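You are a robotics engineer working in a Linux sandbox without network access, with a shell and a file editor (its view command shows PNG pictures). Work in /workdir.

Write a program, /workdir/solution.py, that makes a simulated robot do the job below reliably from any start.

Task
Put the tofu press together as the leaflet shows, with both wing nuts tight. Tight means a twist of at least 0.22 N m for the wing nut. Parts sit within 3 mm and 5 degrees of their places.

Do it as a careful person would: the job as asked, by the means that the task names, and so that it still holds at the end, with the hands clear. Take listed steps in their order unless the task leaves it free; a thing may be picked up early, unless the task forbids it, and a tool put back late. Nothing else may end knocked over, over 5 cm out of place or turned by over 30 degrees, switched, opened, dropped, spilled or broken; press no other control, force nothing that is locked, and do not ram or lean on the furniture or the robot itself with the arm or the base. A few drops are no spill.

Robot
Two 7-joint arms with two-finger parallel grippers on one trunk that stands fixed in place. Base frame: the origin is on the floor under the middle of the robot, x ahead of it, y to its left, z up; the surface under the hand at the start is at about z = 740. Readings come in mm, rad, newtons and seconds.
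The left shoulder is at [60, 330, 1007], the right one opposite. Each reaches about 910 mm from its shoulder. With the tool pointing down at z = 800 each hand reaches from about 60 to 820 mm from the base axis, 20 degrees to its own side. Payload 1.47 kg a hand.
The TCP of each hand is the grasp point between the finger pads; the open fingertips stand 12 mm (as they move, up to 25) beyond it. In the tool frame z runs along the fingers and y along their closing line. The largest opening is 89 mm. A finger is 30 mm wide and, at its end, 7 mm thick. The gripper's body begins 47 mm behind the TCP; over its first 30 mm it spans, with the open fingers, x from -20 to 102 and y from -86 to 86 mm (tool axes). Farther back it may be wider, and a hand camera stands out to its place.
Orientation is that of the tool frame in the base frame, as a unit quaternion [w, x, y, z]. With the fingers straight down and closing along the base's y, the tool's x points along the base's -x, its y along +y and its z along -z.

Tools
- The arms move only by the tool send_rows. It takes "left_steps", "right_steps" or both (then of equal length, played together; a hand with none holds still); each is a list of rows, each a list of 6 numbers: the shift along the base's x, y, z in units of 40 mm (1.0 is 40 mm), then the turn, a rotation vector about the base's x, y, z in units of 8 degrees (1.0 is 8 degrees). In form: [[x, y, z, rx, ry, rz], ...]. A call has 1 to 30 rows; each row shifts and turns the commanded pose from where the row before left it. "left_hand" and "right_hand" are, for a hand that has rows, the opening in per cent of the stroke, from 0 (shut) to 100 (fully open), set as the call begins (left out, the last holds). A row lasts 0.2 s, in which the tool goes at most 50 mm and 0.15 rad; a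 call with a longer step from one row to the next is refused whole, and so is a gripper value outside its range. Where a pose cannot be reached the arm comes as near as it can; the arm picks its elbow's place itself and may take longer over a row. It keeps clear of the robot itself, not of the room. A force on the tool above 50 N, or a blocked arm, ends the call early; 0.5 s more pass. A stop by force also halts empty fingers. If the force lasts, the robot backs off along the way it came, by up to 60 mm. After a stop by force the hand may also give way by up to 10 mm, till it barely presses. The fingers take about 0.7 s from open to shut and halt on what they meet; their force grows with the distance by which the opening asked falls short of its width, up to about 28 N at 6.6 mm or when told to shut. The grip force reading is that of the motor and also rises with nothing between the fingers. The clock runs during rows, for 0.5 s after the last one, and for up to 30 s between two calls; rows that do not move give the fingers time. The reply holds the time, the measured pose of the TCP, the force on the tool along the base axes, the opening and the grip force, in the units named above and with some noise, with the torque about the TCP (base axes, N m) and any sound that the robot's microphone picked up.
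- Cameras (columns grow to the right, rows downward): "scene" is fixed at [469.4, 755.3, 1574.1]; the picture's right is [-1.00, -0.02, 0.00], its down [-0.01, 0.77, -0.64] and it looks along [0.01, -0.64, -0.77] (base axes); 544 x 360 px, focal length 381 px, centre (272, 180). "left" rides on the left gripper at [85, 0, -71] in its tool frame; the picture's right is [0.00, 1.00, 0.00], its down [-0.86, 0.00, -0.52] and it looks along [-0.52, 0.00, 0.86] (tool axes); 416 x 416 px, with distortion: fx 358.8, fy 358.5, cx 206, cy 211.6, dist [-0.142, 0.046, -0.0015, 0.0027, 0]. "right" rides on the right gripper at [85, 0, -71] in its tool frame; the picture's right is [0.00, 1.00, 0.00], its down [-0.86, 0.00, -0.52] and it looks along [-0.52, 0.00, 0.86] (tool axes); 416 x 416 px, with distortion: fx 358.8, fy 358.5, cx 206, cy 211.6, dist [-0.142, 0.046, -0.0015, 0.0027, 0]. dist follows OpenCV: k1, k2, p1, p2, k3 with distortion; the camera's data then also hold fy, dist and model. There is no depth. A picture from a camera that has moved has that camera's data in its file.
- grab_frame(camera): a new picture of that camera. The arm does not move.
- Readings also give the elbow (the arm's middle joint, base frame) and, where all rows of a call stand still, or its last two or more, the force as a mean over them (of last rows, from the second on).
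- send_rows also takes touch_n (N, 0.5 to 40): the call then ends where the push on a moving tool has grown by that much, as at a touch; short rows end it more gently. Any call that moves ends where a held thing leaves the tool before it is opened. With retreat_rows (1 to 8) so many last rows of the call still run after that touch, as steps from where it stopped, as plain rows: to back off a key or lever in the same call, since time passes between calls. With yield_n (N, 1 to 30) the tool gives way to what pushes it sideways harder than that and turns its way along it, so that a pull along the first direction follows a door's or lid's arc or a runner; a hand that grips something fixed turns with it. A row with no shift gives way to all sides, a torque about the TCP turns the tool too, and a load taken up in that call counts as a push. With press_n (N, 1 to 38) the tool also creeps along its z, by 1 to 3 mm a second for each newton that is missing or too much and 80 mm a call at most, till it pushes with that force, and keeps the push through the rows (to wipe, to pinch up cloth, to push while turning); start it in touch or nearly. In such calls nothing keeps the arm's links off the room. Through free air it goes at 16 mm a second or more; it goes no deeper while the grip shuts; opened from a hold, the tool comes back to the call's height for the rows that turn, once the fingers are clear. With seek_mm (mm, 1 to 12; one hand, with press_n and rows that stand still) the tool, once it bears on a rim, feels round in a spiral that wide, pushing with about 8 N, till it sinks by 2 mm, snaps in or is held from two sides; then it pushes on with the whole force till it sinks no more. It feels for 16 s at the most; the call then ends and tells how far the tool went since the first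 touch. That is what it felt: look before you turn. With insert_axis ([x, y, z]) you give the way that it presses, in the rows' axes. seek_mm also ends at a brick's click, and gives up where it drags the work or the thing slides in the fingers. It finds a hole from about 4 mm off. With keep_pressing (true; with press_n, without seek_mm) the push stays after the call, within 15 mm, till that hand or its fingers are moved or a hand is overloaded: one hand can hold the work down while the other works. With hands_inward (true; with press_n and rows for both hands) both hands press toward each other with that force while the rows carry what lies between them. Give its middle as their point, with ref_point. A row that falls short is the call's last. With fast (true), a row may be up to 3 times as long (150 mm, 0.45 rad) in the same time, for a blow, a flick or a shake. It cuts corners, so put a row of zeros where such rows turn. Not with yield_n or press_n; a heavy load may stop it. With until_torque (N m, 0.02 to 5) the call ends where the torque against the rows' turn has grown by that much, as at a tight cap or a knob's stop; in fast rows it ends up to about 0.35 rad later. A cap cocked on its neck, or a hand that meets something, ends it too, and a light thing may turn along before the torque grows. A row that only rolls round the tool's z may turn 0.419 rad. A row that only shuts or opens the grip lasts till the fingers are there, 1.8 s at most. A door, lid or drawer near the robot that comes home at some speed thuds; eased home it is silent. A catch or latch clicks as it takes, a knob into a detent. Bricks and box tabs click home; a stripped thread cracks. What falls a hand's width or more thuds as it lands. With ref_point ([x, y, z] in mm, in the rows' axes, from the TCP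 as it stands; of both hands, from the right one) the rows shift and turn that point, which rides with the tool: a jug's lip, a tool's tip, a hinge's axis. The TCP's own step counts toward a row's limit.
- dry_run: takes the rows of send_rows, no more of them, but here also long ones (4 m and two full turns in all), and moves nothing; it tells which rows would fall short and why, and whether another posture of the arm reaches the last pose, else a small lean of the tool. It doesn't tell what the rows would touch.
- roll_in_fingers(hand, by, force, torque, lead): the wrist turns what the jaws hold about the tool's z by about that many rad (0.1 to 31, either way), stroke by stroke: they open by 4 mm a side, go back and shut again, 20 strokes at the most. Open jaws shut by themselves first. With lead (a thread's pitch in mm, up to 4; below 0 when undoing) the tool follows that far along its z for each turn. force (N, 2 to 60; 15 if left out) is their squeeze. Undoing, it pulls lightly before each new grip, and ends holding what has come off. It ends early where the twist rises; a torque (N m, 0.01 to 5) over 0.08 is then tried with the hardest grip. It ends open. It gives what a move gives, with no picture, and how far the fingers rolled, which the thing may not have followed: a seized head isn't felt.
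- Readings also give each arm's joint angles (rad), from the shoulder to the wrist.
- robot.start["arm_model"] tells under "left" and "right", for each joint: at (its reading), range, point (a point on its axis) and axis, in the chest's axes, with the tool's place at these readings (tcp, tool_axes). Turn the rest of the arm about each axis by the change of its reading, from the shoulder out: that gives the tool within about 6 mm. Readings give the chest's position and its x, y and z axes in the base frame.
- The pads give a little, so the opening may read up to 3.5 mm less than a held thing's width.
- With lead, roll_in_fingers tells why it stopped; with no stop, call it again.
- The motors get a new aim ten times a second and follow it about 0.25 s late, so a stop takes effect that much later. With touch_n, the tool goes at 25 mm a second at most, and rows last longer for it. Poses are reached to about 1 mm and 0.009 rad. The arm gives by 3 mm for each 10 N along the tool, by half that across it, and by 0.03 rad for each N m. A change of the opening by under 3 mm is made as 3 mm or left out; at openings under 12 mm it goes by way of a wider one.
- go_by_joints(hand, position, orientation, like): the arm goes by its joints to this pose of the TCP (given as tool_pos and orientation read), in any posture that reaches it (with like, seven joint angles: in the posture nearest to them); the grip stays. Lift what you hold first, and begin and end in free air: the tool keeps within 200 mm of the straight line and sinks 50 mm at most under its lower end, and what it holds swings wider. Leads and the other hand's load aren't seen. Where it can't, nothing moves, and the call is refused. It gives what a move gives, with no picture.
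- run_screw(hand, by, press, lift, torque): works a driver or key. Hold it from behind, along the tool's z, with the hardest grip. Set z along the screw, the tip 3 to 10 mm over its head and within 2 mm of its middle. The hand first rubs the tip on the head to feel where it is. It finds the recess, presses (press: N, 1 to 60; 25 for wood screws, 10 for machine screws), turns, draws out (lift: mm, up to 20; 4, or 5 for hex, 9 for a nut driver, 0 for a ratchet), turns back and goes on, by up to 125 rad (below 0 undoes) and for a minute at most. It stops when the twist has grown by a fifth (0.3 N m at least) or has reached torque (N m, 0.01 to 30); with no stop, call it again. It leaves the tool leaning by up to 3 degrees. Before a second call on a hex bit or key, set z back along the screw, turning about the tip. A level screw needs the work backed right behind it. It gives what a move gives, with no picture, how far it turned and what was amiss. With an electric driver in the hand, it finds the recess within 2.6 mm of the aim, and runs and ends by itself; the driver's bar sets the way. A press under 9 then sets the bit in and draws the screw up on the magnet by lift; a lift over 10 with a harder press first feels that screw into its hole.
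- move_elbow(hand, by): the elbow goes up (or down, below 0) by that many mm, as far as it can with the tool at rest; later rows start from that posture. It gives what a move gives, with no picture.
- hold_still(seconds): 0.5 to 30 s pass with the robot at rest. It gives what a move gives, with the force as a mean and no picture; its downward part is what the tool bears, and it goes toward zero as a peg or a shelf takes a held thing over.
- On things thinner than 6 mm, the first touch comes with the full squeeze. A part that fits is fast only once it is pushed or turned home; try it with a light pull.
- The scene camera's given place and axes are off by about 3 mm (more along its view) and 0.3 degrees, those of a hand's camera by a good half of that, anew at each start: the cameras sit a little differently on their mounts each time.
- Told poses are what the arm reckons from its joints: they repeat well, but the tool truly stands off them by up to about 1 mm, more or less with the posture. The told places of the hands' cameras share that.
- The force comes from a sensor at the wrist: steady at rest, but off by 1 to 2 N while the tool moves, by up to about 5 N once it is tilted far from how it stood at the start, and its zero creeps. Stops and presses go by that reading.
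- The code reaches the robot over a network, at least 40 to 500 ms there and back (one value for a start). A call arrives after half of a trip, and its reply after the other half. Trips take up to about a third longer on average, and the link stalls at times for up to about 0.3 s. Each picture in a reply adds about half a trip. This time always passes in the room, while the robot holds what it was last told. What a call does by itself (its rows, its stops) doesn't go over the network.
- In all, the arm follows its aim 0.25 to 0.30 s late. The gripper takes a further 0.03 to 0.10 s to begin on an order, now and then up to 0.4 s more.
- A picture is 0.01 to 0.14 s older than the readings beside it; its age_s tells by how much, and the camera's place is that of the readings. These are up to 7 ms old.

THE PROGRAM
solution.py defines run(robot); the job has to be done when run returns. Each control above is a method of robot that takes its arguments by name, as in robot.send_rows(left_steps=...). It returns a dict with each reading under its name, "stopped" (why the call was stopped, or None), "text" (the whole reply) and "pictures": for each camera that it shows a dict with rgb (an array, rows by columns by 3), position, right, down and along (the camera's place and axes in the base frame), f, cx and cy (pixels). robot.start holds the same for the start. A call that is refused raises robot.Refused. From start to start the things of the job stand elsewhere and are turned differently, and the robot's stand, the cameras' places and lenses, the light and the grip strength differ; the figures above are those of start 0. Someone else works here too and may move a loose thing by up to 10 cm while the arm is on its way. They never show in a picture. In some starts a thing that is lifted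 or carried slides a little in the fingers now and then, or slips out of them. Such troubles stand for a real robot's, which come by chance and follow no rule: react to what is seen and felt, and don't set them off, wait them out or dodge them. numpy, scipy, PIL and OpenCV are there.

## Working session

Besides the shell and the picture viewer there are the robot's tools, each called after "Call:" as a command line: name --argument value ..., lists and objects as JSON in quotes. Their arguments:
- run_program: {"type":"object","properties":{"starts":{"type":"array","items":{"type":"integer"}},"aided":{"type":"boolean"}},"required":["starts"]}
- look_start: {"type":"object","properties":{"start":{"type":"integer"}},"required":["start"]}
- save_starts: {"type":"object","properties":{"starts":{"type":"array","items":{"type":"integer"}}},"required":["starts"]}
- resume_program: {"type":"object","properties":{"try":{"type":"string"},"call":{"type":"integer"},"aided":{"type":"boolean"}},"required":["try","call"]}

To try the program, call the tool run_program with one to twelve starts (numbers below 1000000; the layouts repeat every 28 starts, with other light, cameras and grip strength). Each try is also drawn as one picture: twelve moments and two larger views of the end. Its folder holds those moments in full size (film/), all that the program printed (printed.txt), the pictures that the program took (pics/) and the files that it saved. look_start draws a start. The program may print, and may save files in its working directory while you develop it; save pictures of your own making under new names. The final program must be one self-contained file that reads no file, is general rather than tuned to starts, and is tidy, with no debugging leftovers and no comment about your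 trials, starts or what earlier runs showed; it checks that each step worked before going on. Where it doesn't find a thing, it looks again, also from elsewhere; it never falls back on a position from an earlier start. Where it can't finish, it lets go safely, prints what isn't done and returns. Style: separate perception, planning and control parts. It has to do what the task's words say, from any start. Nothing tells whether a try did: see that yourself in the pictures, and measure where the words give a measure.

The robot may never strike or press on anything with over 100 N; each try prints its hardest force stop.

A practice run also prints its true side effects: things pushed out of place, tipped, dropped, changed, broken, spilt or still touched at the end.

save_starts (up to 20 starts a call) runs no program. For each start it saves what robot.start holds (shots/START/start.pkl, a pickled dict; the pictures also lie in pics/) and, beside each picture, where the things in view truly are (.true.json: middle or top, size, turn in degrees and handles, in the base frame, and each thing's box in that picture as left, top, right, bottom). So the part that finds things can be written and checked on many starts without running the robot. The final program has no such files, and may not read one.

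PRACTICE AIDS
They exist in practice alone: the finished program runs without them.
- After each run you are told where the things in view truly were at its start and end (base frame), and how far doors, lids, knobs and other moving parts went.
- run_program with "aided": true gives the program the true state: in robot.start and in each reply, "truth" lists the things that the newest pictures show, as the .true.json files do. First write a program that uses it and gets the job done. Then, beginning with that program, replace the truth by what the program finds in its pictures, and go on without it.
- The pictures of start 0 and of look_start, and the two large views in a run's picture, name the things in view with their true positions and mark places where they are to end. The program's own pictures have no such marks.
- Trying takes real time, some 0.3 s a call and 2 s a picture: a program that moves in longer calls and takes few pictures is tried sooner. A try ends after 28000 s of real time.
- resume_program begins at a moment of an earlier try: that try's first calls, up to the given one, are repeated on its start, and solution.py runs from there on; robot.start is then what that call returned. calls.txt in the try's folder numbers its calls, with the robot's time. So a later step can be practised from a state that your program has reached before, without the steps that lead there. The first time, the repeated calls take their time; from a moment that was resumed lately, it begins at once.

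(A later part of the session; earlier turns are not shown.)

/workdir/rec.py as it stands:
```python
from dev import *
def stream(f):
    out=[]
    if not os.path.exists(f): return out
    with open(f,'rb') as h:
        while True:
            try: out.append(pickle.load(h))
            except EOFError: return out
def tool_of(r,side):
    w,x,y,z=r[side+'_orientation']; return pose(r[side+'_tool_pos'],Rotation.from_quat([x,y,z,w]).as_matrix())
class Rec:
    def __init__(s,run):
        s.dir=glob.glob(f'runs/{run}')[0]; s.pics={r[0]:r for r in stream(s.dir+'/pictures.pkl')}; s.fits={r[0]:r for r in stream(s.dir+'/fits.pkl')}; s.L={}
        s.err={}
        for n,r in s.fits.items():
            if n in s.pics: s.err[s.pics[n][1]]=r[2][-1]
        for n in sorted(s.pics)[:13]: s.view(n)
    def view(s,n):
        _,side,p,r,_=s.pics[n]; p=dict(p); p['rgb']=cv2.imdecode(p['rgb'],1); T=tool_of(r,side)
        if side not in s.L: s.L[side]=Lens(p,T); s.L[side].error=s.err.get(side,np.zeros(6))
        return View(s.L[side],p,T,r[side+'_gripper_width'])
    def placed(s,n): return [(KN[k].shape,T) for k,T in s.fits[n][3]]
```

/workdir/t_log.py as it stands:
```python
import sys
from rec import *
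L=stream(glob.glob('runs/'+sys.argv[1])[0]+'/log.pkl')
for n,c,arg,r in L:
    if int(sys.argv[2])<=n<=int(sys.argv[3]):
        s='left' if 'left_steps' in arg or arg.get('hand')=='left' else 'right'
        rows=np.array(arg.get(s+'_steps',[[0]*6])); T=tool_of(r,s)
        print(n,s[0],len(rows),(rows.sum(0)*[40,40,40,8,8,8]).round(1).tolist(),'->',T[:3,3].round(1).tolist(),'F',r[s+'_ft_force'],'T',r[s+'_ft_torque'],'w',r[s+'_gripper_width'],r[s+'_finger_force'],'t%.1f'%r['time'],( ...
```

```bash
cd /workdir && cat src/r_job.py
```

```text
class Insertion:
    """Brings the part that an arm holds from above its seat into it, by sight and by feel."""

    def __init__(self, plan, mover, observer):
        self.arm, self.seat, self.rise = plan.arm, plan.seat, plan.rise
        self.mover, self.observer, self.scene = mover, observer, mover.scene
        self.on_base = inv(self.scene.base) @ plan.goal

    @property
    def place(self):
        return self.scene.base @ self.on_base

    def tool_at(self, height, aside=(0, 0)):
        return shifted(self.place, [*aside, height]) @ inv(self.arm.in_hand)

    def left(self):
        """How far the part still is above where it belongs."""
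        self.arm.check_hold()
        return (self.arm.tool @ self.arm.in_hand - self.place)[2, 3]

    def ends(self):
        """Points near both ends of the part, in the tool frame."""
        return apply(self.arm.in_hand, 0.8 * np.outer((1, -1), X) * self.seat.kind.corners[:, 0].max())

    def line_up(self):
        """Bring the part close above its seat, with the other arm's camera watching from the side."""
        arm, low = self.arm, self.seat.entry + 8
        self.mover.travel(arm, self.tool_at(self.rise))
        self.mover.stand_by(arm.other, [self.tool_at(low), self.tool_at(0), backed(self.tool_at(0), 45)])
        for look in range(4):
            slid = self.observer.align(arm)
            if self.scene.obstacles().clearance(hand_shape(arm.width), [self.tool_at(self.depth() + 5)])[0] < 0:
                raise Trouble(f"the {self.seat.kind.name} has slid too far in the fingers")
            if look and slid < 3:
                return
            if slid > 8:
                arm.settle(self.tool_at(self.rise), 2)
            arm.settle(self.tool_at(low), 1.5)

    def depth(self):
        """How low to aim: past the seat, but short of it with a washer, since a push would tip the bar."""
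        if self.seat.kind is not WASHER:
            return -3
        fingers = apply(self.tool_at(0), finger_shape(self.arm.width).corners())
        return 1.5 + max(0, self.place[2, 3] - 4 - fingers[..., 2].min())

    def lower(self, spiral):
        """Go straight down, at a few spots close together and then feeling round; tells whether the part went in."""
        arm, seat = self.arm, self.seat
        for aside in ((0, 0), (0, 0), (0.8, 0), (-0.8, 0), (0, 0.8), (0, -0.8)):
            arm.settle(self.tool_at(seat.entry + 2, aside), 0.35, self.ends(), 5)
            arm.feel((self.depth() - self.left()) * Z, 4, 2)
            trace('   left', self.left(), offset(arm.tool @ arm.in_hand, self.place) * RD)  #DEV
            if self.left() < max(seat.entry - 5, seat.inside):
                break
        if self.left() > seat.inside and spiral:
            arm.send([STILL] * 3, press_n=9, seek_mm=spiral, insert_axis=[0, 0, -1])
            trace('   sought', self.left(), offset(arm.tool @ arm.in_hand, self.place) * RD, arm.read('ft_force'))  #DEV
            arm.feel(1.5 * Z, 30)
            return self.left() < seat.inside + 1.5
        return self.left() < seat.inside

    def slide_in(self):
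        """Stand a long wall just beside its groove and slide it over; if one end hangs on, draw it after the other."""
        arm, place = self.arm, self.place
        inward = place[:3, 1] * np.sign((self.scene.base[:3, 3] - place[:3, 3]) @ place[:3, 1])
        arm.settle(self.tool_at(self.seat.entry + 2, -1.2 * inward[:2]), 0.6, self.ends())
        force, torque = arm.wrench()

        def push(shift, press):
            arm.send([np.r_[shift, 0, 0, 0], STILL, STILL], press_n=press, insert_axis=[0, 0, -1])
            trace('      push', *[v @ np.array([place[:3, 0], inward, Z]).T for v in ((arm.tool @ arm.in_hand - place)[:3, 3], logm((arm.tool @ arm.in_hand @ inv(place))[:3, :3]) * 57.3, arm.wrench()[0] - force, 10 * (arm.wrench()[1] - torque))])  #DEV

        arm.feel((GROOVE_DEPTH - self.left()) * Z, 3, 2)
        push(0 * Z, 6)
        for _ in range(12):
            if abs(self.left() - GROOVE_DEPTH - 1) > 2.4 or (arm.tool @ arm.in_hand - place)[:3, 3] @ inward > 2.5:
                break
            push(0.9 * inward, 6)
        low_end, before = np.cross(inward, Z) * np.sign((arm.wrench()[1] - torque) @ inward), GROOVE_DEPTH
        for _ in range(12):
            if not 1.2 < self.left() < GROOVE_DEPTH - 1:
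                break
            load, sunk, before = (arm.wrench()[0] - force) * [1, 1, 0], before - self.left(), self.left()
            if sunk > 0.7 or load @ low_end < -5.5:
                push(0.4 * load, 10)
            else:
                push(0.4 * (load @ inward + 1) * inward + low_end, 6)
        return self.left() < self.seat.inside

    def start_thread(self):
        """Turn a nut that bears on its rod; tells whether the thread then holds it against a light pull."""
        arm = self.arm
        self.mover.park(arm.other)
        arm.roll(WINDING - arm.winding, 10, press_n=4, until_torque=0.25)
        trace('   turned', self.left(), arm.read('ft_force'), arm.twist())  #DEV
        arm.send([np.r_[1.2 * Z, 0, 0, 0], STILL])
        holds = arm.feel(5 * Z, 3.5, 0.7)
        trace('   pulled', holds, self.left(), arm.read('ft_force'))  #DEV
        return holds and arm.holds()

    def attempt(self, spiral):
        """Tells whether the part has gone in."""
        self.line_up()
        if self.seat.kind is LONG_WALL:
            return self.slide_in()
        return self.lower(spiral) and (self.seat.kind is not NUT or self.start_thread())


class Handler:
    """Takes parts, passes them from hand to hand, puts them on their seats and sets them down."""

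    def __init__(self, mover, observer):
        self.mover, self.observer, self.scene = mover, observer, mover.scene

    def grasp(self, part, plan):
        """Go the last bit to a part and close the fingers on it."""
        arm, grip, name = plan.arm, plan.grip, part.kind.name
        tool = part.pose @ grip.first
        touched = not arm.settle(backed(tool, 38)) or arm.creep(offset(backed(tool, 38), tool), 5, 4)
        trace('   at part', offset(arm.tool, tool) * RD, touched)  #DEV
        if touched and gap(arm.tool, tool)[0] > 3:
            raise Trouble(f"the fingers met something short of the {name}")
        if touched:
            arm.feel(-1.0 * tool[:3, 2], 30)
        if grip.grounded:
            arm.grip(grip.width + 7)
            if arm.probe(-4.2 * Z, 0.8):
                arm.feel(0.5 * Z, 30)
        miss = apply(inv(arm.tool), tool[:3, 3]) * [1, 0, 1]
        arm.grip(0)
        trace('   gripped', arm.width, grip.width, arm.read('ft_force'))  #DEV
        if not (-4 < arm.width - grip.width < 3 if grip.firm else arm.width > 1.5):
            raise Trouble(f"the fingers closed to {arm.width:.0f} mm on the {name}")
        arm.held, arm.in_hand, arm.held_width, part.held = part, shifted(inv(grip.hold), miss), arm.width, True

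    def pick(self, part, plan):
        arm = plan.arm
        part.failed.append((arm, plan.grip.hold))
        self.mover.travel(arm, backed(part.pose @ plan.grip.first, STAND_OFF), width=plan.opening)
        self.observer.confirm(part, arm)
        part.inspected = False
        self.grasp(part, plan)
        below_mat = self.scene.mat[2, 3] - apply(part.pose, part.kind.corners)[:, 2].min()
        stuck = arm.feel((20 + max(below_mat, 0)) * Z, 7, 4)
        arm.check_hold()
        if stuck:
            self.let_go(arm)
            raise Trouble(f"the {part.kind.name} does not come up")
        if part.kind.radius < 60:
            self.mover.draw_in(arm)
        inject(self, arm)  #DEV

    def pass_over(self, part, plan):
        """Hold a part out with one hand and take it with the other."""
        giver, taker = plan.giver.arm, plan.arm
        self.mover.travel(giver, plan.giver.goal @ inv(giver.in_hand))
        self.observer.check_grasp(giver, [giver.look()])
        giver.settle(plan.giver.goal @ inv(giver.in_hand), 2)
        part.failed.append((taker, plan.grip.hold))
        self.mover.travel(taker, backed(plan.giver.goal @ plan.grip.hold, STAND_OFF), True, plan.opening)
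        self.observer.confirm_held(giver, taker)
        self.grasp(part, plan)
        self.let_go(giver)
        part.held = True
        taker.check_hold()

    def let_go(self, arm, spare=10):
        """Open the fingers a little and draw them off the part."""
        part, arm.held = arm.held, None
        part.pose, part.held = arm.tool @ arm.in_hand, False
        arm.grip(arm.held_width + spare)
        arm.feel(-45 * arm.tool[:3, 2], 12, 5)

    def seat(self, plan):
        arm, part, insertion = plan.arm, plan.arm.held, Insertion(plan, self.mover, self.observer)
        for spiral in (0, 0, 2, 3.5):
            if insertion.attempt(spiral):
                break
            self.withdraw(arm)
        else:
            raise Trouble(f"the {part.kind.name} does not go in")
        self.let_go(arm)
        if part.kind is not NUT:
            part.pose = insertion.place
        if not self.observer.is_seated(part, plan.seat, arm):
            raise Trouble(f"the {part.kind.name} is not on its seat")

    def set_down(self, plan):
        arm, part = plan.arm, plan.arm.held
        self.mover.travel(arm, raised(plan.goal, plan.rise) @ inv(arm.in_hand))
        if arm.feel(-(plan.rise + (-1 if part.kind.small else 4)) * Z, 4):
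            arm.feel(0.7 * Z, 30)
        self.let_go(arm, 10 if plan.grip.firm else max(10, 52 - arm.held_width))
        self.observer.relocate(part)

    def withdraw(self, arm):
        """Draw the hand out into the open: upward with a part, else back along the fingers."""
        for _ in range(5):
            if self.mover.obstacles(arm, beside=True).clearance(arm.shape(), [arm.tool])[0] > 12:
                return
            arm.feel(18 * (Z if arm.held else -arm.tool[:3, 2]), 20, 5)

    def recover(self):
        """Free the hands after a step that went wrong, and find what they have lost."""
        lost = []
        for arm in self.mover.arms:
            arm.send([STILL] * 3)
            if arm.held and not arm.holds():
                lost.append((arm.held, arm.tool[:3, 3]))
                arm.held = None
            if not arm.held:
                if arm.read("finger_force") > 5 and arm.width > 1.5:
                    arm.grip(arm.width + 10)
                self.withdraw(arm)
        for arm in self.mover.arms:
            if arm.held:
                self.withdraw(arm)
                self.set_down(plan_putting_back(self.scene, arm, self.mover.obstacles(arm)))
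        for part, spot in lost:
            if part.held:
                self.observer.relocate(part, spot)
        if self.observer.press_in_doubt:
            self.observer.find_press()


class Screwer:
    """Turns a nut with the pads on its hub and along its wings, half a turn at a stroke."""

    TIGHT, OPENING = 0.33, 54   # N m, with room to spare over the 0.22 asked for; mm

    def __init__(self, mover, observer):
        self.mover, self.observer, self.scene = mover, observer, mover.scene

    def approach(self, nut):
        arm, tool = plan_turning(nut.pose, self.mover.arms, self.scene.obstacles([nut]))
        hold = inv(nut.pose) @ tool
        self.mover.travel(arm, backed(tool, 25), width=self.OPENING)
        if not self.observer.is_seated(nut, nut.seat, arm):
            raise Trouble("the wing nut is not on its rod")
        self.mover.travel(arm, backed(nut.pose @ hold, 25), width=self.OPENING)
        if not arm.settle(nut.pose @ hold, 0.4, tries=6):
            raise Trouble("the fingers met something at the wing nut")
        return arm

    def snug(self, arm, zero):
        """Go on in small steps; gives how far they went and whether the nut is tight."""
        for steps in range(1, 16):
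            arm.roll(2, 3)
            trace('      twist', arm.twist() - zero)  #DEV
            if arm.twist() - zero > self.TIGHT:
                return 2 * steps, True
        return 2 * steps, False

    def turn(self, nut, degrees, per_row):
        """Turn a nut down by so much, or until it is tight; gives how far it went and whether it is."""
        arm, done, tight = self.approach(nut), 0, False
        while done < degrees - 1 and not tight:
            if arm.winding > WINDING - 63:
                arm.roll(-180, 20)
            zero = arm.twist()
            arm.grip(0)
            if not 12 < arm.width < 22:
                raise Trouble("the fingers missed the hub of the wing nut")
            went, stopped = arm.roll(min(180, degrees - done, WINDING - arm.winding), per_row, until_torque=0.16)
            more, tight = self.snug(arm, zero) if stopped else (0, False)
            trace('   stroke', went, stopped, more, tight, arm.read('ft_force'), arm.twist(), arm.width)  #DEV
            done, sunk = done + went + more, THREAD_PITCH * (went + more) / 360
            nut.on_base = raised(nut.on_base, -sunk) @ pose(R=turn(Z, -went - more))
            arm.send([np.r_[-sunk * Z, 0, 0, 0], STILL, STILL], self.OPENING)
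        self.scene.move_base(self.scene.base)
        arm.feel(25 * Z, 12, 5)
        return done, tight


# ======================================================================================
# The job.
# ======================================================================================
class Job:
    ATTEMPTS = 10

    def __init__(self, robot):
        self.scene = Scene()
        self.mover = Mover(robot, self.scene)
        self.observer = Observer(self.mover)
        self.handler = Handler(self.mover, self.observer)
        self.screwer = Screwer(self.mover, self.observer)
        self.tight = False

    def persist(self, step, *arguments):
        """Repeat a step until it tells that it is done, getting out of trouble in between."""
        troubled = False
        for _ in range(self.ATTEMPTS):
            try:
                if troubled:
                    self.handler.recover()
                troubled = False
                checkpoint(self)  #DEV
                if step(*arguments):
                    return
            except Impasse:
                raise
            except Exception as trouble:
                print(f"Trying again: {trouble}.")
                trace('TROUBLE', trouble if isinstance(trouble, Trouble) else __import__('traceback').format_exc())  #DEV
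                troubled = True
        raise Trouble("a step failed again and again")

    def bring(self, kind):
        """Bring a part of this kind to a seat, or at least nearer to it."""
        if not self.scene.loose(kind):
            self.observer.hunt(kind)
        for part in self.scene.loose(kind):
            if kind.small and not part.inspected:
                self.observer.inspect(part)
        plan, part = plan_next(self.scene, kind, self.mover.arms, self.mover.obstacles_without)
        trace(kind.name, 'SEAT' if plan.seat else 'DOWN', plan.arm.side, 'cost', plan.cost, part.pose[:3, 3], 'tilt', angle(part.pose[:3, 2], Z), 'lean', angle((part.pose @ plan.grip.first)[:3, 2], -Z), angle((plan.goal @ plan.grip.hold)[:3, 2], -Z), 'w', plan.grip.width, 'skew', plan.grip.skew, 'firm', plan.grip.firm, 'to', plan.goal[:3, 3], angle(plan.goal[:3, 2], Z))  #DEV
        self.handler.pick(part, plan.giver or plan)
        if plan.giver:
            trace('   PASS at', plan.giver.goal[:3, 3], 'giver cost', plan.giver.cost, 'leans', angle((plan.giver.goal @ plan.giver.grip.hold)[:3, 2], -Z), angle((plan.giver.goal @ plan.grip.hold)[:3, 2], -Z))  #DEV
            self.handler.pass_over(part, plan)
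        if plan.seat:
            self.handler.seat(plan)
        else:
            self.handler.set_down(plan)
        return bool(plan.seat)

    def run_down(self, nut):
        """Spin a nut down to just above its washer; further alone, it would tip the bar."""
        above = nut.on_base[2, 3] - nut.seat.pose[2, 3] - 1.2
        if above > 0.3:
            self.screwer.turn(nut, 360 * above / THREAD_PITCH, 20)
        nut.run_down = True
        return True

    def tighten(self):
        """Tighten the nuts by turns, until one is found still tight after the other was made so."""
        other_tight = False
        for nut in self.scene.seated(NUT)[::-1] * 12:
            turned, tight = self.screwer.turn(nut, 180, 5)
            self.tight, other_tight = tight and other_tight and turned < 40, tight
            if self.tight:
                break
        return self.tight

    def advance(self):
        """Take the next step that the state of the press calls for; tells whether it got done."""
        for nut in self.scene.seated(NUT):
            if not nut.run_down:
                return self.run_down(nut)
        for seat in SEATS:
            if seat in self.scene.free_seats(seat.kind):
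                return self.bring(seat.kind)
        return self.tighten()

    def do(self):
        self.persist(self.observer.survey)
        for _ in range(2 * len(SEATS)):
            if not self.tight:
                self.persist(self.advance)
        for part in self.observer.misplaced():
            print(f"Not done: a {part.kind.name} seems to be off its place.")

    def leave(self):
        """Let go of everything and take the hands out of the way."""
        for step in [self.handler.recover] + [functools.partial(self.mover.park, arm) for arm in self.mover.arms]:
            try:
                step()
            except Exception as trouble:
                print(f"While leaving: {trouble}.")

    def undone(self):
        empty = [seat.kind.name for seat in SEATS if seat in self.scene.free_seats(seat.kind)]
        return [f"a {name} is not in place" for name in empty] + ["the wing nuts are not tight"] * (not self.tight)


def run(robot):
    job = Job(robot)
    restore(job)  #DEV
    try:
        job.do()
    except Trouble as trouble:
        print(f"Giving up: {trouble}.")
    job.leave()
    print("Not done: " + "; ".join(job.undone()) + "." if job.undone() else "The press is together and tight.")
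```

```bash
cd /workdir && cat src/e_scene.py src/f_read.py src/m_plan.py
```

```text
class Part:
    """One part of the kit: loose at a pose, or on its seat at a pose relative to the base."""

    def __init__(self, kind, T):
        self.kind, self.pose = kind, T
        self.seat = self.on_base = None
        self.held = self.inspected = self.run_down = False
        self.failed = []

    def blame(self, arm, grip):
        """What it costs to take this part much as in an attempt that failed."""
        return sum(15 * (np.linalg.norm(offset(hold, grip.hold) * [1, 1, 1, 30, 30, 30]) < 12) + 2 * (side is arm)
                   for side, hold in self.failed)


class Scene:
    """What is known of the table and of everything on it."""

    def __init__(self):
        self.table_z, self.base, self.mat = TABLE_Z, None, None
        self.parts, self.racks, self.walls = [], [], []
        self.unexplored = [(Shape().box([150, -900, 0], [1200, 900, 165]).box([680, -900, 0], [1200, 900, 270]),
                            pose([0, 0, TABLE_Z]))]

    def loose(self, kind):
        return [p for p in self.parts if p.kind is kind and not p.seat]

    def missing(self, kind):
        return sum(seat.kind is kind for seat in SEATS) - sum(part.kind is kind for part in self.parts)

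    def seated(self, kind=None):
        return [p for p in self.parts if p.seat and kind in (None, p.kind)]

    def free_seats(self, kind):
        return [seat for seat in SEATS if seat.kind is kind and all(p.seat is not seat for p in self.parts)]

    def settle(self, part, seat, T):
        """Note that a part seen at T is on its seat; a nut keeps its height on the rod and its turn."""
        part.seat, part.on_base, found = seat, seat.pose, inv(self.base) @ T
        if part.kind is NUT:
            part.on_base = pose([*seat.pose[:2, 3], found[2, 3]], turn(Z, heading(found)))
        self.move_base(self.base)

    def move_base(self, T):
        self.base = T
        for part in self.seated():
            part.pose = T @ part.on_base

    def things(self, without=()):
        """The placed shapes of the kit and its racks."""
        base = [(BASE.shape, self.base)] if self.base is not None and BASE not in without else []
        return base + self.racks + [(p.kind.shape, p.pose) for p in self.parts if not (p.held or p in without)]

    def has_room(self, kind, T):
        """Whether a part at T would keep out of the known things."""
        return (Solids(self.things() + self.walls).distance(apply(T, 0.8 * kind.skin)) < 0).mean() < 0.1

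    def floor(self):
        return [(TABLE, pose([0, 0, self.table_z]))] + ([(MAT, self.mat)] if self.mat is not None else [])

    def obstacles(self, without=(), more=()):
        return Solids(self.things(without) + self.floor() + self.walls + self.unexplored + list(more))

    def ground(self, with_press=True):
        """A function that gives the height of what a loose part could lie on."""
        if self.mat is None:
            return lambda spots: np.full(spots.shape[:-1], self.table_z + MAT_THICKNESS)
        heights = np.full((1300, 1800), self.table_z, np.float32)
        press = [(Shape().box([-150, -70, -1], [150, 70, 0]), self.base)]
        press += [(p.kind.shape, p.pose) for p in self.seated()]
        boxes = [c for shape, T in [(MAT, self.mat)] + press * with_press for c in apply(T, shape.corners())]
        for corners in sorted(boxes, key=lambda c: c[:, 2].max()):
            hull = cv2.convexHull((8 * (corners[:, 1::-1] + [900, 0])).astype(np.int32))
            cv2.fillConvexPoly(heights, hull, float(np.sort(corners[:, 2])[4:].mean()), cv2.LINE_8, 3)

        def height(spots):
            cell = np.clip(spots + [0.5, 900.5], 0, [1299, 1799]).astype(int)
            return heights[cell[..., 0], cell[..., 1]]

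        return height


PLANE_STEP = 4.0


def plane_map(views, material, height):
    """How much each cell of a level plane looks like this material, and the cells' places."""
    cells = np.stack(np.meshgrid(np.arange(100, 1200, PLANE_STEP), np.arange(-800, 800, PLANE_STEP)), -1)
    points = np.dstack([cells, np.full(cells.shape[:2], height)])
    total, count = 0, 0
    for view in views:
        seen = view.at(view.lens.valid & ~view.outline([view.fingers], 3), points)
        total, count = total + seen * (view.at(view.share(material), points) / 255), count + seen
    return total / np.maximum(count, 1), cells


def largest_patch(mask):
    labels, count = ndimage.label(mask)
    return labels == 1 + np.argmax(np.bincount(labels.ravel())[1:]) if count else mask


def level_pose(T, z):
    return pose([*T[:2, 3], z], turn(Z, heading(T)))


def read_mat(scene, views):
    share, cells = plane_map(views, "mat", scene.table_z + MAT_THICKNESS)
    patch = largest_patch(ndimage.binary_closing(ndimage.binary_opening(share > 0.4, iterations=2), iterations=4))
    centre, sides, yaw = cv2.minAreaRect(cells[patch].astype(np.float32))
    guess = pose([*centre, scene.table_z + MAT_THICKNESS], turn(Z, yaw + 90 * (sides[1] > sides[0])))
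    fit = adjust([Fit(MAT, guess, doubt((20, 20, 0.1), (0.01, 0.01, 3)))], views, scene.things(), (14, 8, 5, 3, 2))
    scene.mat = level_pose(fit.pose, guess[2, 3])


def read_leaflet(scene, views):
    """Wall off the leaflet: a large white patch beyond the mat, which leans back from its foot."""
    share, cells = plane_map(views, "white", scene.table_z)
    local = apply(inv(scene.mat), np.dstack([cells, 0 * share]))
    beyond = (np.abs(local[..., :2]) > np.add(MAT_HALF, 15)).any(2) & (cells[..., 0] > scene.mat[0, 3])
    printed = share + plane_map(views, "dark", scene.table_z)[0] * ndimage.binary_dilation(share > 0.7, iterations=8)
    patch = largest_patch(ndimage.binary_opening(beyond & (printed > 0.55), iterations=4))
    if patch.sum() * PLANE_STEP ** 2 < 4000:
        return
    hull = cv2.approxPolyDP(cv2.convexHull(cells[patch].astype(np.float32)), 5, True)[:, 0].astype(float)
    sides = np.roll(hull, -1, 0) - hull
    middles = hull + sides / 2
    foot = np.argmax(-sides[:, 1] * np.exp((hull[:, 0].min() - middles[:, 0]) / 60))
    frame = pose([*middles[foot], scene.table_z], turn(Z, 90 + np.degrees(np.arctan2(*sides[foot, ::-1]))))
    half = max(np.linalg.norm(sides[foot]) / 2 + 40, 210)
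    scene.walls.append((Shape().box([-3, -half, 0], [200, half, LEAFLET_HEIGHT]), frame @ pose(R=turn(Y, 20))))


def resting(kind, T, ground):
    """A belief in the pose of a part that lies near T: level and on the ground if it seems so."""
    up = np.argmax(np.abs(T[2, :3]))
    axis = T[:3, up] * np.sign(T[2, up])
    flat = angle(axis, Z) < (9 if kind.small else 4) and (up == 2 or not kind.small)
    guess = pose(T[:3, 3], swing(axis, Z) @ T[:3, :3]) if flat else T
    points = apply(guess, kind.skin)
    drop = (points[:, 2] - ground(points[:, :2])).min()
    if abs(drop) > 4:
        return T, doubt(4, 6)
    return raised(guess, -drop), doubt((4, 4, 0.3), (0.3, 0.3, 8)) if flat else doubt((4, 4, 1), 8)


def anchored(views, slack=0.7):
    """Slacks that keep the first view in place and let the others come to agree with it."""
    return np.r_[0.01, np.full(len(views) - 1, slack)]


def showing(views, part):
    return [view for view in views if view.at(view.lens.valid, part.pose[:3, 3])]


def refit(scene, part, views, start=None, reaches=(7, 4, 2.5, 1.5)):
    """Fit a loose part anew, from where it was last seen or from another start."""
    known, ground, slack = scene.things([part]) + scene.floor(), scene.ground(), 0.4 if len(views) > 1 else 0.01
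    fit = Fit(part.kind.shape, *resting(part.kind, part.pose if start is None else start, ground))
    adjust([fit], views, known, reaches[:-1], slack)
    fit = Fit(part.kind.shape, *resting(part.kind, fit.pose, ground), start=fit.pose)
    adjust([fit], views, known, reaches[-2:], slack)
    fit.purity = Search(part.kind, views, scene.things([part]), ground).purity(fit.pose)
    return fit


def believable(kind, fit):
    quality, purity = {NUT: (0.4, 0.15), WASHER: (0.45, 0.4)}.get(kind, (0.58, 0.5))
    return fit.quality > quality and fit.purity > purity and fit.count > 50


def candidates(scene, kind, askew, views, middle, reach):
    """Fits of a kind's shape near a middle that are believable and keep out of the known things."""
    known, ground, fits = scene.things() + scene.walls, scene.ground(), []
    for perch in (0, 9, 18) if askew else kind.perches:
        search = Search(kind, views, known, lambda spots: ground(spots) + perch, askew)
        fits += [fit for fit in search.run(middle[:2] - reach, middle[:2] + reach, 10) if believable(kind, fit)]
    return fits


def read_parts(scene, zones, kinds, askew=False):
    """Search zones (views, middle, reach) for the parts of these kinds that are not yet known."""
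    count = None
    while count != len(scene.parts):
        count = len(scene.parts)
        for kind in filter(scene.missing, kinds):
            fits = [(fit, zone[0]) for zone in zones for fit in candidates(scene, kind, askew, *zone)]
            for fit, views in sorted(fits, key=lambda pair: -pair[0].quality * pair[0].purity ** 0.3):
                if scene.missing(kind) and scene.has_room(kind, fit.pose):
                    fit.purity = Search(kind, views, scene.things() + scene.walls, None).purity(fit.pose)
                    trace('   found', kind.name, fit.pose[:3, 3].round(), 'q %.2f p %.2f n %d' % (fit.quality, fit.purity, fit.count))  #DEV
                    if believable(kind, fit):
                        scene.parts.append(Part(kind, fit.pose))


def read_racks(scene):
    """Parts that lie as they are handed out stand in racks, which stay behind."""
    for part in scene.parts:
        if part.kind in (PLATE, LONG_WALL, SHORT_WALL) and abs(part.pose[2, 2]) > 0.99:
            scene.racks.append((rack_shape(part.kind), level_pose(part.pose, part.pose[2, 3])))


def calibrate(scene, views):
    """Find how a camera sits on its tool, and the base's place, from views of things at rest."""
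    base = Fit(BASE.shape, scene.base, doubt((5, 5, 3), (0.05, 0.05, 2)))
    large = [p for p in scene.parts if not p.kind.small]
    adjust([base] + [Fit(p.kind.shape, p.pose, doubt(3, 2)) for p in large], views,
           scene.things([BASE] + large), (8, 6, 4, 3, 2, 1.5), calibrate=True)
    for view in views:
        view.place()
    return base


def press_fits(scene, start, apart=None):
    """Beliefs in the base near a start and in all that sits on it, but for one part."""
    base = Fit(BASE.shape, level_pose(start, scene.table_z + BASE_TOP), doubt((3, 3, 0.7), (0.15, 0.15, 1)))
    return [base] + [Fit(part.kind.shape, base.guess @ part.on_base, doubt(0.5, 0.4), carrier=base)
                     for part in scene.seated() if part is not apart]


def fit_press(scene, views, start, held, apart):
    """How well the press fits near a start, and where."""
    fits, known = press_fits(scene, start, apart), scene.things([BASE, *set(scene.seated()) - {apart}])
    base = adjust(fits, views, known + list(held), (9, 6, 4, 2.5, 1.5), anchored(views))
    return sum(fit.quality * fit.count for fit in fits) / (10 + sum(fit.count for fit in fits)), base.pose


def read_press(scene, views, held=(), apart=None, starts=None):
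    """Find the press near where it was, or near one of some starts; tells whether the views bear it out."""
    quality, found = fit_press(scene, views, scene.base, held, apart)
    if quality < 0.55:
        starts = starts or [nudged(found, np.r_[x, y, 0, 0, 0, np.radians(yaw)])
                            for x, y, yaw in itertools.product((0, 6, -6), (0, 6, -6), (0, 2.5, -2.5))]
        better = max((fit_press(scene, views, start, held, apart) for start in starts), key=lambda fit: fit[0])
        quality, found = better if better[0] > quality + 0.06 else (quality, found)
    trace('   press q', quality, offset(scene.base, found) * RD)  #DEV
    if quality > 0.4:
        scene.move_base(found)
    return quality > 0.4


def read_grasp(scene, views, kind, expected):
    """Fit a held part, which may have slid in the fingers, with the press that ties a second view to the holder's."""
    R, pads = views[0].tool[:3, :3], apply(views[0].tool, 12 * Z)
    play = 1.5 if len(views) > 1 else 0.5
    belief = doubt((play, 0.3, play), (0.4, play, 3 * play if kind.small else 0.5), R)

    def fitted(start):
        fits = [Fit(kind.shape, start, belief)] + press_fits(scene, scene.base)
        adjust(fits, views, scene.things([BASE, *scene.seated()]), (7, 4, 2.5, 1.5), anchored(views))
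        return fits[:2]

    held, base = fitted(expected)
    trace('   held q', held.quality, held.count, offset(inv(views[0].tool) @ expected, inv(views[0].tool) @ held.pose) * RD, len(views))  #DEV
    if held.quality < (0.5 if len(views) > 1 else 0.3):
        loose, known = doubt((5, 0.3, 5), (0.4, 6, 10 if kind.small else 0.5), R), scene.things()
        starts = [pose(pads + R @ [aside, 0, 0] - down * Z, turn(R[:, 1], tip)) @ pose(-pads) @ expected
                  for aside, down, tip in itertools.product((0, 6, -6), range(0, 8 if kind.small else 29, 7),
                                                            (0, 6, -6, 13, -13, 20, -20, 30, -30))]
        best = max((adjust([Fit(kind.shape, T, loose)], views, known, (10, 5, 2.5), anchored(views, 0.1)) for T in starts),
                   key=lambda fit: fit.quality * min(fit.count, held.count))
        slid = fitted(best.pose)
        trace('   slid q', slid[0].quality, slid[0].count, offset(inv(views[0].tool) @ expected, inv(views[0].tool) @ slid[0].pose) * RD)  #DEV
        held, base = slid if slid[0].quality > held.quality + 0.08 else (held, base)
    return held, base


def read_seated(scene, part, views):
    """Fit a part that was put on the press: a nut may be turned otherwise, another part may be hung up."""
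    kind, known = part.kind, scene.things([BASE, part, *scene.seated()])
    if kind is NUT:
        starts = [part.pose @ pose(R=turn(Z, yaw)) for yaw in (0, 20, -20, 45, -45, 75, -75)]
    else:
        starts = [raised(part.pose, up) @ pose(R=expm(tip / kind.radius * Y))
                  for up, tip in ((0, 0), (4, 0), (4, 4), (4, -4))]
    belief = doubt((1.5, 1.5, 1), (1.2, 1.2, 10 if kind is NUT else 2))
    fits = [adjust([Fit(kind.shape, start, belief)] + press_fits(scene, scene.base, part), views, known,
                   slack=anchored(views)) for start in starts]
    return max(fits, key=lambda fit: fit.quality + 0.04 * (fit is fits[0]))


def sits_well(scene, kind, seat, T):
    """Whether a part at T is on its seat; a nut may still be anywhere along its rod."""
    place = scene.base @ seat.pose
    if kind is NUT:
        return np.linalg.norm(T[:2, 3] - place[:2, 3]) < 2.5 and T[2, 3] - place[2, 3] < 11 and angle(T[:3, 2], Z) < 8
    T = kind.nearest(T, place)
    distance, spin = gap(T, place)
    return distance < 2.7 and spin < 4.5 and np.abs(apply(T - place, kind.corners)[:, 2]).max() < 3
class Trouble(Exception):
    """A step did not work out."""


class Impasse(Trouble):
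    """Trying again would be of no use."""


def yawed(yaw, pitch=0.0):
    """The hand pointing down; at yaw 0 its camera is on the robot's side."""
    return turn(Z, yaw) @ turn(Y, pitch) @ DOWN


def backed(T, by):
    """A tool pose (or several) drawn back along its fingers."""
    return T @ pose(-by * Z)


def strain(kinematics, tools, obstacles):
    """How awkward each tool pose is for an arm; infinite where it cannot be taken."""
    q, spare = kinematics.solve(tools)
    joints = kinematics.forward(q)[1]
    links = np.stack([joints[:, 3], (joints[:, 3] + joints[:, 4]) / 2, joints[:, 4]], 1)
    room = obstacles.distance(links, 100).min(1)
    roll = np.abs(q[:, 6])
    cost = 25 * np.maximum(roll - 1.9, 0) + 0.15 * np.maximum(50 - spare, 0) + 0.01 * np.maximum(250 - spare, 0)
    cost += 20 * np.clip(0.35 - q[:, 5], 0, 0.7) + 10 * np.maximum(np.abs(q[:, 4]) - 1.3, 0)
    elbow_behind = kinematics.shoulder[0] - joints[:, 3, 0]
    cost += 0.3 * np.maximum(elbow_behind - 20, 0)
    fine = (spare > 4) & (roll < 2.75) & (room > 75) & (elbow_behind < 115) & (np.abs(q[:, 2]) < 1.1)
    return np.where(fine, cost, np.inf)


def viewpoints(arm, target, distance, obstacles, eyes=(), probes=None, screens=None, pitches=(-12, 3, 18), apart=45):
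    """Tool poses from which the arm's camera sees the target past the screens, and apart from these eyes; best first."""
    camera = arm.lens.mount
    tools = np.array([pose(target, yawed(yaw, pitch)) @ pose(-camera[:3, 3] - distance * camera[:3, 2])
                      for yaw in range(0, 360, 20) for pitch in pitches])
    places = (tools @ camera)[:, :3, 3]
    cost = strain(arm.kinematics, tools, obstacles)
    cost[obstacles.clearance(hand_shape(STROKE), tools) < 20] = np.inf
    probes = np.array([target + 10 * Z]) if probes is None else probes
    for i in np.flatnonzero(np.isfinite(cost)):
        shift, spin = gap(arm.tool, tools[i])
        cost[i] += 0.01 * shift + 0.03 * spin + 40 * (screens or obstacles).hides(probes, places[i], 0, 3).mean()
        cost[i] += sum(0.6 * max(0, apart - angle(places[i] - target, eye - target)) for eye in eyes)
    return [(cost[i], tools[i]) for i in np.argsort(cost) if np.isfinite(cost[i])]


def side_viewpoints(arm, holder, way, scene):
    """Poses from which an arm sees what the other holds across that one's line of sight, and out of its way."""
    kind, at = holder.held.kind, holder.tool @ holder.in_hand
    swept = [(Shape().add(holder.shape(), grow=10), tool) for tool in [holder.tool, *way]]
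    obstacles = scene.obstacles(more=swept + [holder.kinematics.forearm(holder.joints)])
    screens = scene.obstacles(more=[(hand_shape(holder.width), holder.tool)])
    probes, eye = apply(at, kind.shape.edge[::5]), (holder.tool @ holder.lens.mount)[:3, 3]

    def square_on(tool):
        return 0 if kind.small else 14 * np.cos(2 * np.radians(heading(tool) - heading(at))) ** 2

    options = [(cost + 0.08 * further + square_on(tool), tool) for further in (0, 35, 70, 115) for cost, tool in
               viewpoints(arm, at[:3, 3] - 25 * Z, 235 + 0.35 * kind.radius + further, obstacles, [eye], probes, screens,
                          (-44, -33, -22), 60)]
    return sorted(options, key=lambda option: option[0])


def route(arm, goal, obstacles, shape, margin=14.0):
    """Waypoints that take a shape in the arm's tool frame to the goal, clear of the obstacles."""
    start, kinematics = arm.tool, arm.kinematics
    ends = obstacles.clearance(shape, [start, goal])

    def within_reach(T):
        for _ in range(12):
            if kinematics.solve([T])[1][0] > 5:
                break
            T = shifted(T, 12 * unit((kinematics.shoulder - T[:3, 3] + 247 * T[:3, 2]) * [1, 1, 0]))
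        return T

    def room(a, b, q):
        return obstacles.clearance(shape, kinematics.path(q, a, b, 12, 0.06, 0.06)).min()

    distance, spin = gap(start, goal)
    if room(start, goal, arm.joints) >= (min(margin, ends.min() - 1) if distance < 60 and spin < 20 else margin):
        return [goal]
    lowest = max(start[2, 3], goal[2, 3])
    for aside, height in itertools.product((0, 0.35, 0.7), lowest + np.array([0, 25, 50, 80, 115, 150, 200])):
        up, over = (within_reach(shifted(T, [0, aside * (arm.home[1, 3] - T[1, 3]), height - T[2, 3]]))
                    for T in (start, goal))
        leaving, arriving = np.minimum(margin if aside else 2, ends - 0.7)
        if (room(start, up, arm.joints) >= leaving and room(up, over, arm.joints) >= margin
                and room(over, goal, kinematics.solve([over])[0][0]) >= arriving):
            return [up, over, goal]
    if margin > 5:
        return route(arm, goal, obstacles, shape, 5)
    raise Trouble("no free way for the hand")
```

```bash
cd /workdir && python t_log.py 023_start7 600 630; cat devhooks.py; cat build.py; cat tr.sh
```

```text
601 r 30 [0.4, 214.9, -0.7, -44.8, -1.6, 228.6] -> [467.4, -252.6, 941.7] F [0.1, -0.2, -0.2] T [0.05, 0.01, -0.01] w 88.7 0.1 t1403.8  {'right_hand': 100.0}
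602 r 2 [0.0, 7.2, -0.0, -1.5, 1.4, 7.5] -> [467.5, -245.8, 941.7] F [0.2, -0.1, -0.2] T [0.03, 0.02, -0.01] w 88.7 0.1 t1405.2  {'right_hand': 100.0}
604 r 24 [71.1, -129.2, -79.9, 33.0, 1.0, -186.3] -> [538.6, -374.7, 861.9] F [0.3, 0.2, -0.6] T [0.0, 0.04, 0.01] w 88.7 0.2 t1413.0  {'right_hand': 100.0}
605 r 5 [11.9, -21.5, -13.3, 4.4, 6.2, -30.8] -> [551.3, -397.1, 849.0] F [0.2, 0.0, -0.8] T [0.03, 0.01, 0.01] w 88.7 0.1 t1415.2  {'touch_n': 10, 'right_hand': 100.0}
607 r 12 [12.6, 30.0, 4.9, -16.4, -8.2, 79.0] -> [563.0, -366.9, 853.3] F [0.2, 0.0, -0.4] T [0.01, 0.02, 0.0] w 88.7 0.1 t1419.0  {'right_hand': 100.0}
609 r 16 [-9.6, 10.7, 0.6, 1.9, 1.0, 120.0] -> [554.1, -356.4, 853.2] F [0.1, -0.1, -0.6] T [0.03, 0.01, 0.0] w 88.7 0.1 t1423.7  {'right_hand': 100.0}
611 r 15 [11.4, -13.1, -18.6, -1.5, 4.4, -111.6] -> [565.4, -369.4, 835.5] F [0.1, 0.0, -0.5] T [0.02, 0.01, 0.0] w 54.9 0.0 t1430.4  {'touch_n': 10, 'right_hand': 61.79775280898876}
613 r 5 [0.3, 0.5, -18.5, -0.3, 0.3, 0.3] -> [565.4, -368.8, 816.5] F [0.1, -0.2, -0.5] T [0.04, 0.01, 0.0] w 54.9 0.1 t1432.9  {'touch_n': 6}
614 r 11 [-0.0, 1.4, -38.0, 0.0, 0.0, 0.0] -> [565.8, -368.0, 778.8] F [0.3, 0.3, -0.9] T [0.03, 0.04, 0.0] w 54.9 0.8 t1436.0  {'touch_n': 5}
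615 r 3 [0.0, 0.0, 0.0, 0.0, 0.0, 0.0] -> [566.7, -364.9, 780.1] F [0.8, 3.8, 0.6] T [0.11, 0.03, -0.03] w 48.7 1.8 t1437.6  {'right_hand': 53.93258426966292}
616 r 2 [0.0, 0.0, 0.0, 0.0, 0.0, 0.0] -> [566.7, -364.9, 780.1] F [0.7, 3.7, 0.6] T [0.12, 0.02, -0.03] w 48.7 1.9 t1438.9  {}
617 r 3 [0.0, 0.0, -0.7, 0.0, 0.0, 0.0] -> [566.7, -364.9, 780.1] F [0.9, 3.7, 0.6] T [0.12, 0.03, -0.03] w 48.7 2.1 t1440.4  {}
618 r 3 [0.0, 0.0, -0.7, 0.0, 0.0, 0.0] -> [566.7, -365.0, 780.0] F [0.9, 4.1, 2.0] T [0.15, 0.04, -0.04] w 48.7 2.5 t1441.9  {}
619 r 2 [0.0, 0.0, 0.5, 0.0, 0.0, 0.0] -> [566.7, -365.0, 779.9] F [0.8, 4.0, 2.1] T [0.16, 0.02, -0.04] w 48.7 2.6 t1443.2  {'touch_n': 30}
620 r 3 [0.0, 0.0, 0.0, 0.0, 0.0, 0.0] -> [568.0, -359.1, 782.7] F [1.4, 10.6, 6.8] T [0.22, 0.13, 0.03] w 16.7 27.6 t1449.5  {'right_hand': 0.0}
621 l 3 [0.0, 0.0, 0.0, 0.0, 0.0, 0.0] -> [440.8, 491.7, 1015.0] F [0.6, -0.4, -0.6] T [0.06, 0.07, 0.04] w 34.7 0.1 t1451.0  {}
622 r 3 [0.0, 0.0, 0.0, 0.0, 0.0, 0.0] -> [568.0, -359.1, 782.7] F [1.3, 10.5, 6.7] T [0.23, 0.1, 0.01] w 16.7 27.8 t1452.5  {}
623 r 3 [0.0, 0.0, 0.0, 0.0, 0.0, 0.0] -> [568.0, -358.9, 782.7] F [0.1, -0.2, -0.6] T [0.03, 0.01, 0.0] w 26.4 0.2 t1454.6  {'right_hand': 30.0}
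624 r 5 [-0.1, -0.8, 18.0, 0.0, 0.0, 0.0] -> [566.2, -368.7, 796.4] F [0.3, 0.0, -0.6] T [0.02, 0.04, 0.0] w 26.4 0.0 t1456.5  {'touch_n': 20}
625 r 5 [0.0, -0.6, 18.0, 0.0, 0.0, 0.0] -> [566.1, -369.3, 814.0] F [0.2, -0.2, -0.6] T [0.05, 0.04, 0.0] w 26.4 0.1 t1458.4  {'touch_n': 20}
626 r 8 [5.6, -22.4, 33.7, 5.9, 11.0, -48.0] -> [571.8, -391.4, 847.6] F [0.2, 0.0, -0.9] T [0.04, 0.05, 0.0] w 88.7 0.0 t1461.0  {'right_hand': 100.0}
628 r 12 [-8.7, 30.8, 5.5, -7.6, -16.7, 79.2] -> [562.5, -361.1, 853.1] F [0.2, 0.0, -0.4] T [0.02, 0.03, 0.0] w 88.7 0.1 t1464.9  {'right_hand': 100.0}
630 r 17 [-12.5, -34.9, -5.4, 16.3, 13.9, -118.8] -> [549.5, -396.5, 848.8] F [-0.1, 0.2, -0.9] T [0.01, -0.02, 0.0] w 88.7 0.0 t1469.8  {'right_hand': 100.0}


import pickle, time, os
np.set_printoptions(precision=2, suppress=True, linewidth=200)
RD = np.r_[1, 1, 1, [180 / np.pi] * 3]
_S = dict(n=0, t=0.0, k=0, last=None)
RESUMED = None
LIMIT = 2900
def _fmt(x):
    if isinstance(x, (float, np.floating)): return ('%.2f' if abs(x) < 1 else '%.1f') % x
    if isinstance(x, np.ndarray): return '[' + ' '.join('%.1f' % v for v in x.ravel()) + ']'
    if isinstance(x, (list, tuple)): return '(' + ' '.join(map(_fmt, x)) + ')'
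    return str(x)
def trace(*a):
    with open('trace.txt', 'a') as f:
        print('%d' % _S['n'], *map(_fmt, a), file=f)
_KINDS = {k.name: k for k in (BASE, PLATE, LONG_WALL, SHORT_WALL, LID, BAR, WASHER, NUT)}
def checkpoint(job):
    sc = job.scene
    if sc.mat is None: return
    box = lambda L: [(s.frames, s.halves, T) for s, T in L]
    st = dict(n=_S['n'], start=_S['start'], table_z=sc.table_z, base=sc.base, mat=sc.mat, racks=box(sc.racks), walls=box(sc.walls),
              parts=[(p.kind.name, p.pose, SEATS.index(p.seat) if p.seat else None, p.on_base, p.inspected) for p in sc.parts],
              lens=[(a.lens.error, a.lens.mat_colour) for a in job.mover.arms])
    with open('states.pkl', 'ab') as f: pickle.dump(st, f)
def load_state(job, st):
    def shapes(L):
        out = []
        for fr, h, T in L:
            s = Shape(); s.frames, s.halves = fr, h; out.append((s, T))
        return out
    sc = job.scene; sc.table_z, sc.base, sc.mat, sc.racks, sc.walls, sc.unexplored = st['table_z'], st['base'], st['mat'], shapes(st['racks']), shapes(st['walls']), []
    for k, T, i, ob, ins in st['parts']:
        p = Part(_KINDS[k], T); p.seat, p.on_base, p.inspected = None if i is None else SEATS[i], ob, ins; sc.parts.append(p)
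    for a, (e, c) in zip(job.mover.arms, st['lens']): a.lens.error, a.lens.mat_colour = e, c
def inject(handler, arm): pass
def restore(job):
    s = dict(job.mover.link.robot.start); s.pop('truth', None)
    s['pictures'] = {k: dict(s['pictures'][k], rgb=np.zeros((416, 416, 0), np.uint8)) for k in ('left', 'right')}
    _S['start'] = s
    if RESUMED:
        load_state(job, RESUMED); job.mover.link.readings = dict(job.mover.link.robot.now); _S['n'] = RESUMED['n']
def record(link, control, arguments, reply):
    _S['n'] += 1; _S['t'] = reply.get('time', _S['t'])
    if _S['t'] > LIMIT: raise KeyboardInterrupt('dev time limit')
    if reply.get('stopped') and 'as much as was asked' not in reply['stopped']:
        trace('   STOP', reply['stopped'][:200])
    for line in reply.get('text', '').split('\n'):
        if 'sound' in line or 'heard' in line or 'microphone' in line:
            trace('   SOUND', line[:200])
    if control != 'grab_frame':
        with open('log.pkl', 'ab') as f:
            pickle.dump((_S['n'], control, arguments, {k: v for k, v in reply.items() if k not in ('pictures',)}), f)
    else:
        side = arguments['camera']; p = dict(reply['pictures'][side]); p['rgb'] = cv2.imencode('.png', p['rgb'])[1]
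        with open('pictures.pkl', 'ab') as f:
            pickle.dump((_S['n'], side, p, {k: v for k, v in link.readings.items() if k not in ('pictures', 'text', 'arm_model', 'truth')}, reply.get('truth')), f)
def sketch(tag, views, placed):
    ims = []
    for v in views:
        im = cv2.resize(v.image[..., ::-1].astype(np.uint8), None, fx=2, fy=2, interpolation=cv2.INTER_CUBIC)
        for i, (sh, T) in enumerate(placed):
            m = EdgeMatch(sh, T, v, Solids(placed[:i] + placed[i + 1:]), 1.5)
            for u, s in zip(v.project(apply(T, m.local)), m.support):
                cv2.circle(im, tuple(((u + .5) * 2 - .5).round().astype(int)), 1, ((0, 255, 0) if i else (255, 255, 0)) if s > .5 else (0, 0, 255), -1)
        ims.append(im)
    cv2.imwrite('k%04d_%s.jpg' % (_S['n'], tag), np.hstack(ims), [1, 80])
    with open('fits.pkl', 'ab') as f:
        names = {id(k.shape): k.name for k in (BASE, PLATE, LONG_WALL, SHORT_WALL, LID, BAR, WASHER, NUT)}
        pickle.dump((_S['n'], tag, [v.lens.error for v in views], [(names[id(s)], T) for s, T in placed]), f)
_call = Link.call
_T = dict(last=time.time(), own=0.0, cpu=time.process_time())
def _timed(self, control, **arguments):
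    t0 = time.time(); own, cpu = t0 - _T['last'], time.process_time() - _T['cpu']; sim0 = _S['t']
    try: return _call(self, control, **arguments)
    finally:
        _T['last'], _T['cpu'] = time.time(), time.process_time()
        with open('times.txt', 'a') as f: print(_S['n'], control, '%.2f %.2f %.2f %.2f' % (own, cpu, _T['last'] - t0, _S['t'] - sim0), file=f)
Link.call = _timed
import glob,sys,re
dev=len(sys.argv)>1
s=''.join(open(f).read().rstrip()+'\n\n\n' for f in sorted(glob.glob('/workdir/src/[a-z]_*.py'))).rstrip()+'\n'
if dev:
    s+=open('/workdir/devhooks.py').read()
    for f in sys.argv[2:]: s+='\n\n'+open(f).read()
else: s=''.join(l for l in s.splitlines(True) if not l.rstrip().endswith('#DEV'))
compile(s,'solution.py','exec'); open('/workdir/solution.py','w').write(s); print(len(s.splitlines()),'lines')
#!/bin/bash
# tr.sh run from to [grep -v pattern]
awk -v a=${2:-0} -v b=${3:-99999} '$1+0>=a && $1+0<=b || $1!~/^[0-9]+$/' runs/$1/trace.txt | grep -v "${4:-follow\|found\|twist\|above\|at part\|press q\|review}" | sed 's/  */ /g' | cut -c1-165
```

```bash
cd /workdir && ./tr.sh 023_start7 585 660 "zzzz" | head -60; cat runs/023_start7/printed.txt | tail -30; ls runs/023_start7 | head -80 | tr '\n' ' '
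```

```text
585 inspect wing nut [531.9 -358.2 763.8] ((80 0.12 -0.68) (0 0.77 0.84) (0 0.77 0.84) (95 0.25 0.34))
585 RESULT upright after 2
585 LAY right [544.8 -350.5 763.6]
588 confirm [-0.2 0.6 0.1 -0.1 -0.1 -0.5] q 0.66 p 0.75 n 190
590 at part [-0.5 1.1 -0.2 -0.0 -0.2 -0.1] False
591 gripped 41.9 42 (0.80 -1.3 2.2)
593 STOP stopped in row 10 (right hand): the held thing left the tool; the commanded pose is now the measured one
593 TROUBLE the wing nut has slipped out
603 review nylon washer [667.0 -263.0 751.0] q 0.79 p 0.63 n 135
603 review wing nut [548.0 -437.0 760.0] q 0.70 p 0.63 n 585
603 guess wing nut [532.0 -357.0 764.0] q 0.11 p -0.76 n 601
603 found wing nut [555.0 -365.0 762.0] q 0.70 p 0.60 n 589
610 inspect wing nut [555.5 -364.1 761.7] ((84 0.67 0.49) (84 0.67 0.49) (144 0.34 0.38) (161 0.33 0.35))
610 NUT DOWN right cost 50.1 [555.5 -364.1 761.7] tilt 84.3 lean 2.1 54.3 w 41 True to [559.8 -350.6 766.2] 30.0
612 confirm [-0.4 0.0 -0.5 0.0 0.5 0.3] q 0.73 p 0.79 n 197
614 at part [-0.1 0.5 0.2 0.3 -0.1 0.0] False
620 gripped 16.7 41 (1.4 10.6 6.8)
620 TROUBLE the fingers closed to 17 mm on the wing nut
631 inspect wing nut [544.2 -374.2 759.5] ((89 0.17 -0.39) (117 0.70 0.90) (117 0.70 0.90) (117 0.70 0.90))
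631 NUT DOWN right cost 53.3 [544.2 -374.2 759.5] tilt 117.0 lean 0.02 32.0 w 41 True to [544.8 -350.5 760.7] 85.0
633 confirm [0.2 0.0 -0.3 -1.0 -1.6 -0.7] q 0.70 p 0.78 n 165
635 at part [0.0 0.3 0.8 -0.2 0.1 -0.0] False
642 gripped 41.9 41 (2.6 0.90 1.5)
654 review nylon washer [667.0 -262.0 751.0] q 0.81 p 0.78 n 167
654 review wing nut [548.0 -438.0 760.0] q 0.30 p 0.13 n 567
654 guess wing nut [548.0 -352.0 769.0] q 0.79 p 0.85 n 523
654 found wing nut [544.0 -448.0 760.0] q 0.73 p 0.80 n 569
Not done: a nylon washer is not in place; a wing nut is not in place; a wing nut is not in place; the wing nuts are not tight.
calls.txt film film.png fits.pkl k0378_inspect.jpg k0381_confirm.jpg k0404_review.jpg k0410_review.jpg k0417_inspect.jpg k0420_confirm.jpg k0434_review.jpg k0441_inspect.jpg k0444_confirm.jpg k0468_inspect.jpg k0470_confirm.jpg k0492_review.jpg k0499_inspect.jpg k0501_confirm.jpg k0512_inspect.jpg k0514_confirm.jpg k0529_review.jpg k0536_inspect.jpg k0539_confirm.jpg k0554_review.jpg k0561_inspect.jpg k0564_confirm.jpg k0585_inspect.jpg k0588_confirm.jpg k0603_review.jpg k0610_inspect.jpg k0612_confirm.jpg k0631_inspect.jpg k0633_confirm.jpg k0654_review.jpg k0661_inspect.jpg k0663_confirm.jpg k0692_review.jpg k0699_inspect.jpg k0701_confirm.jpg k0724_review.jpg log.pkl pics pictures.pkl printed.txt solution.py times.txt trace.txt 
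```

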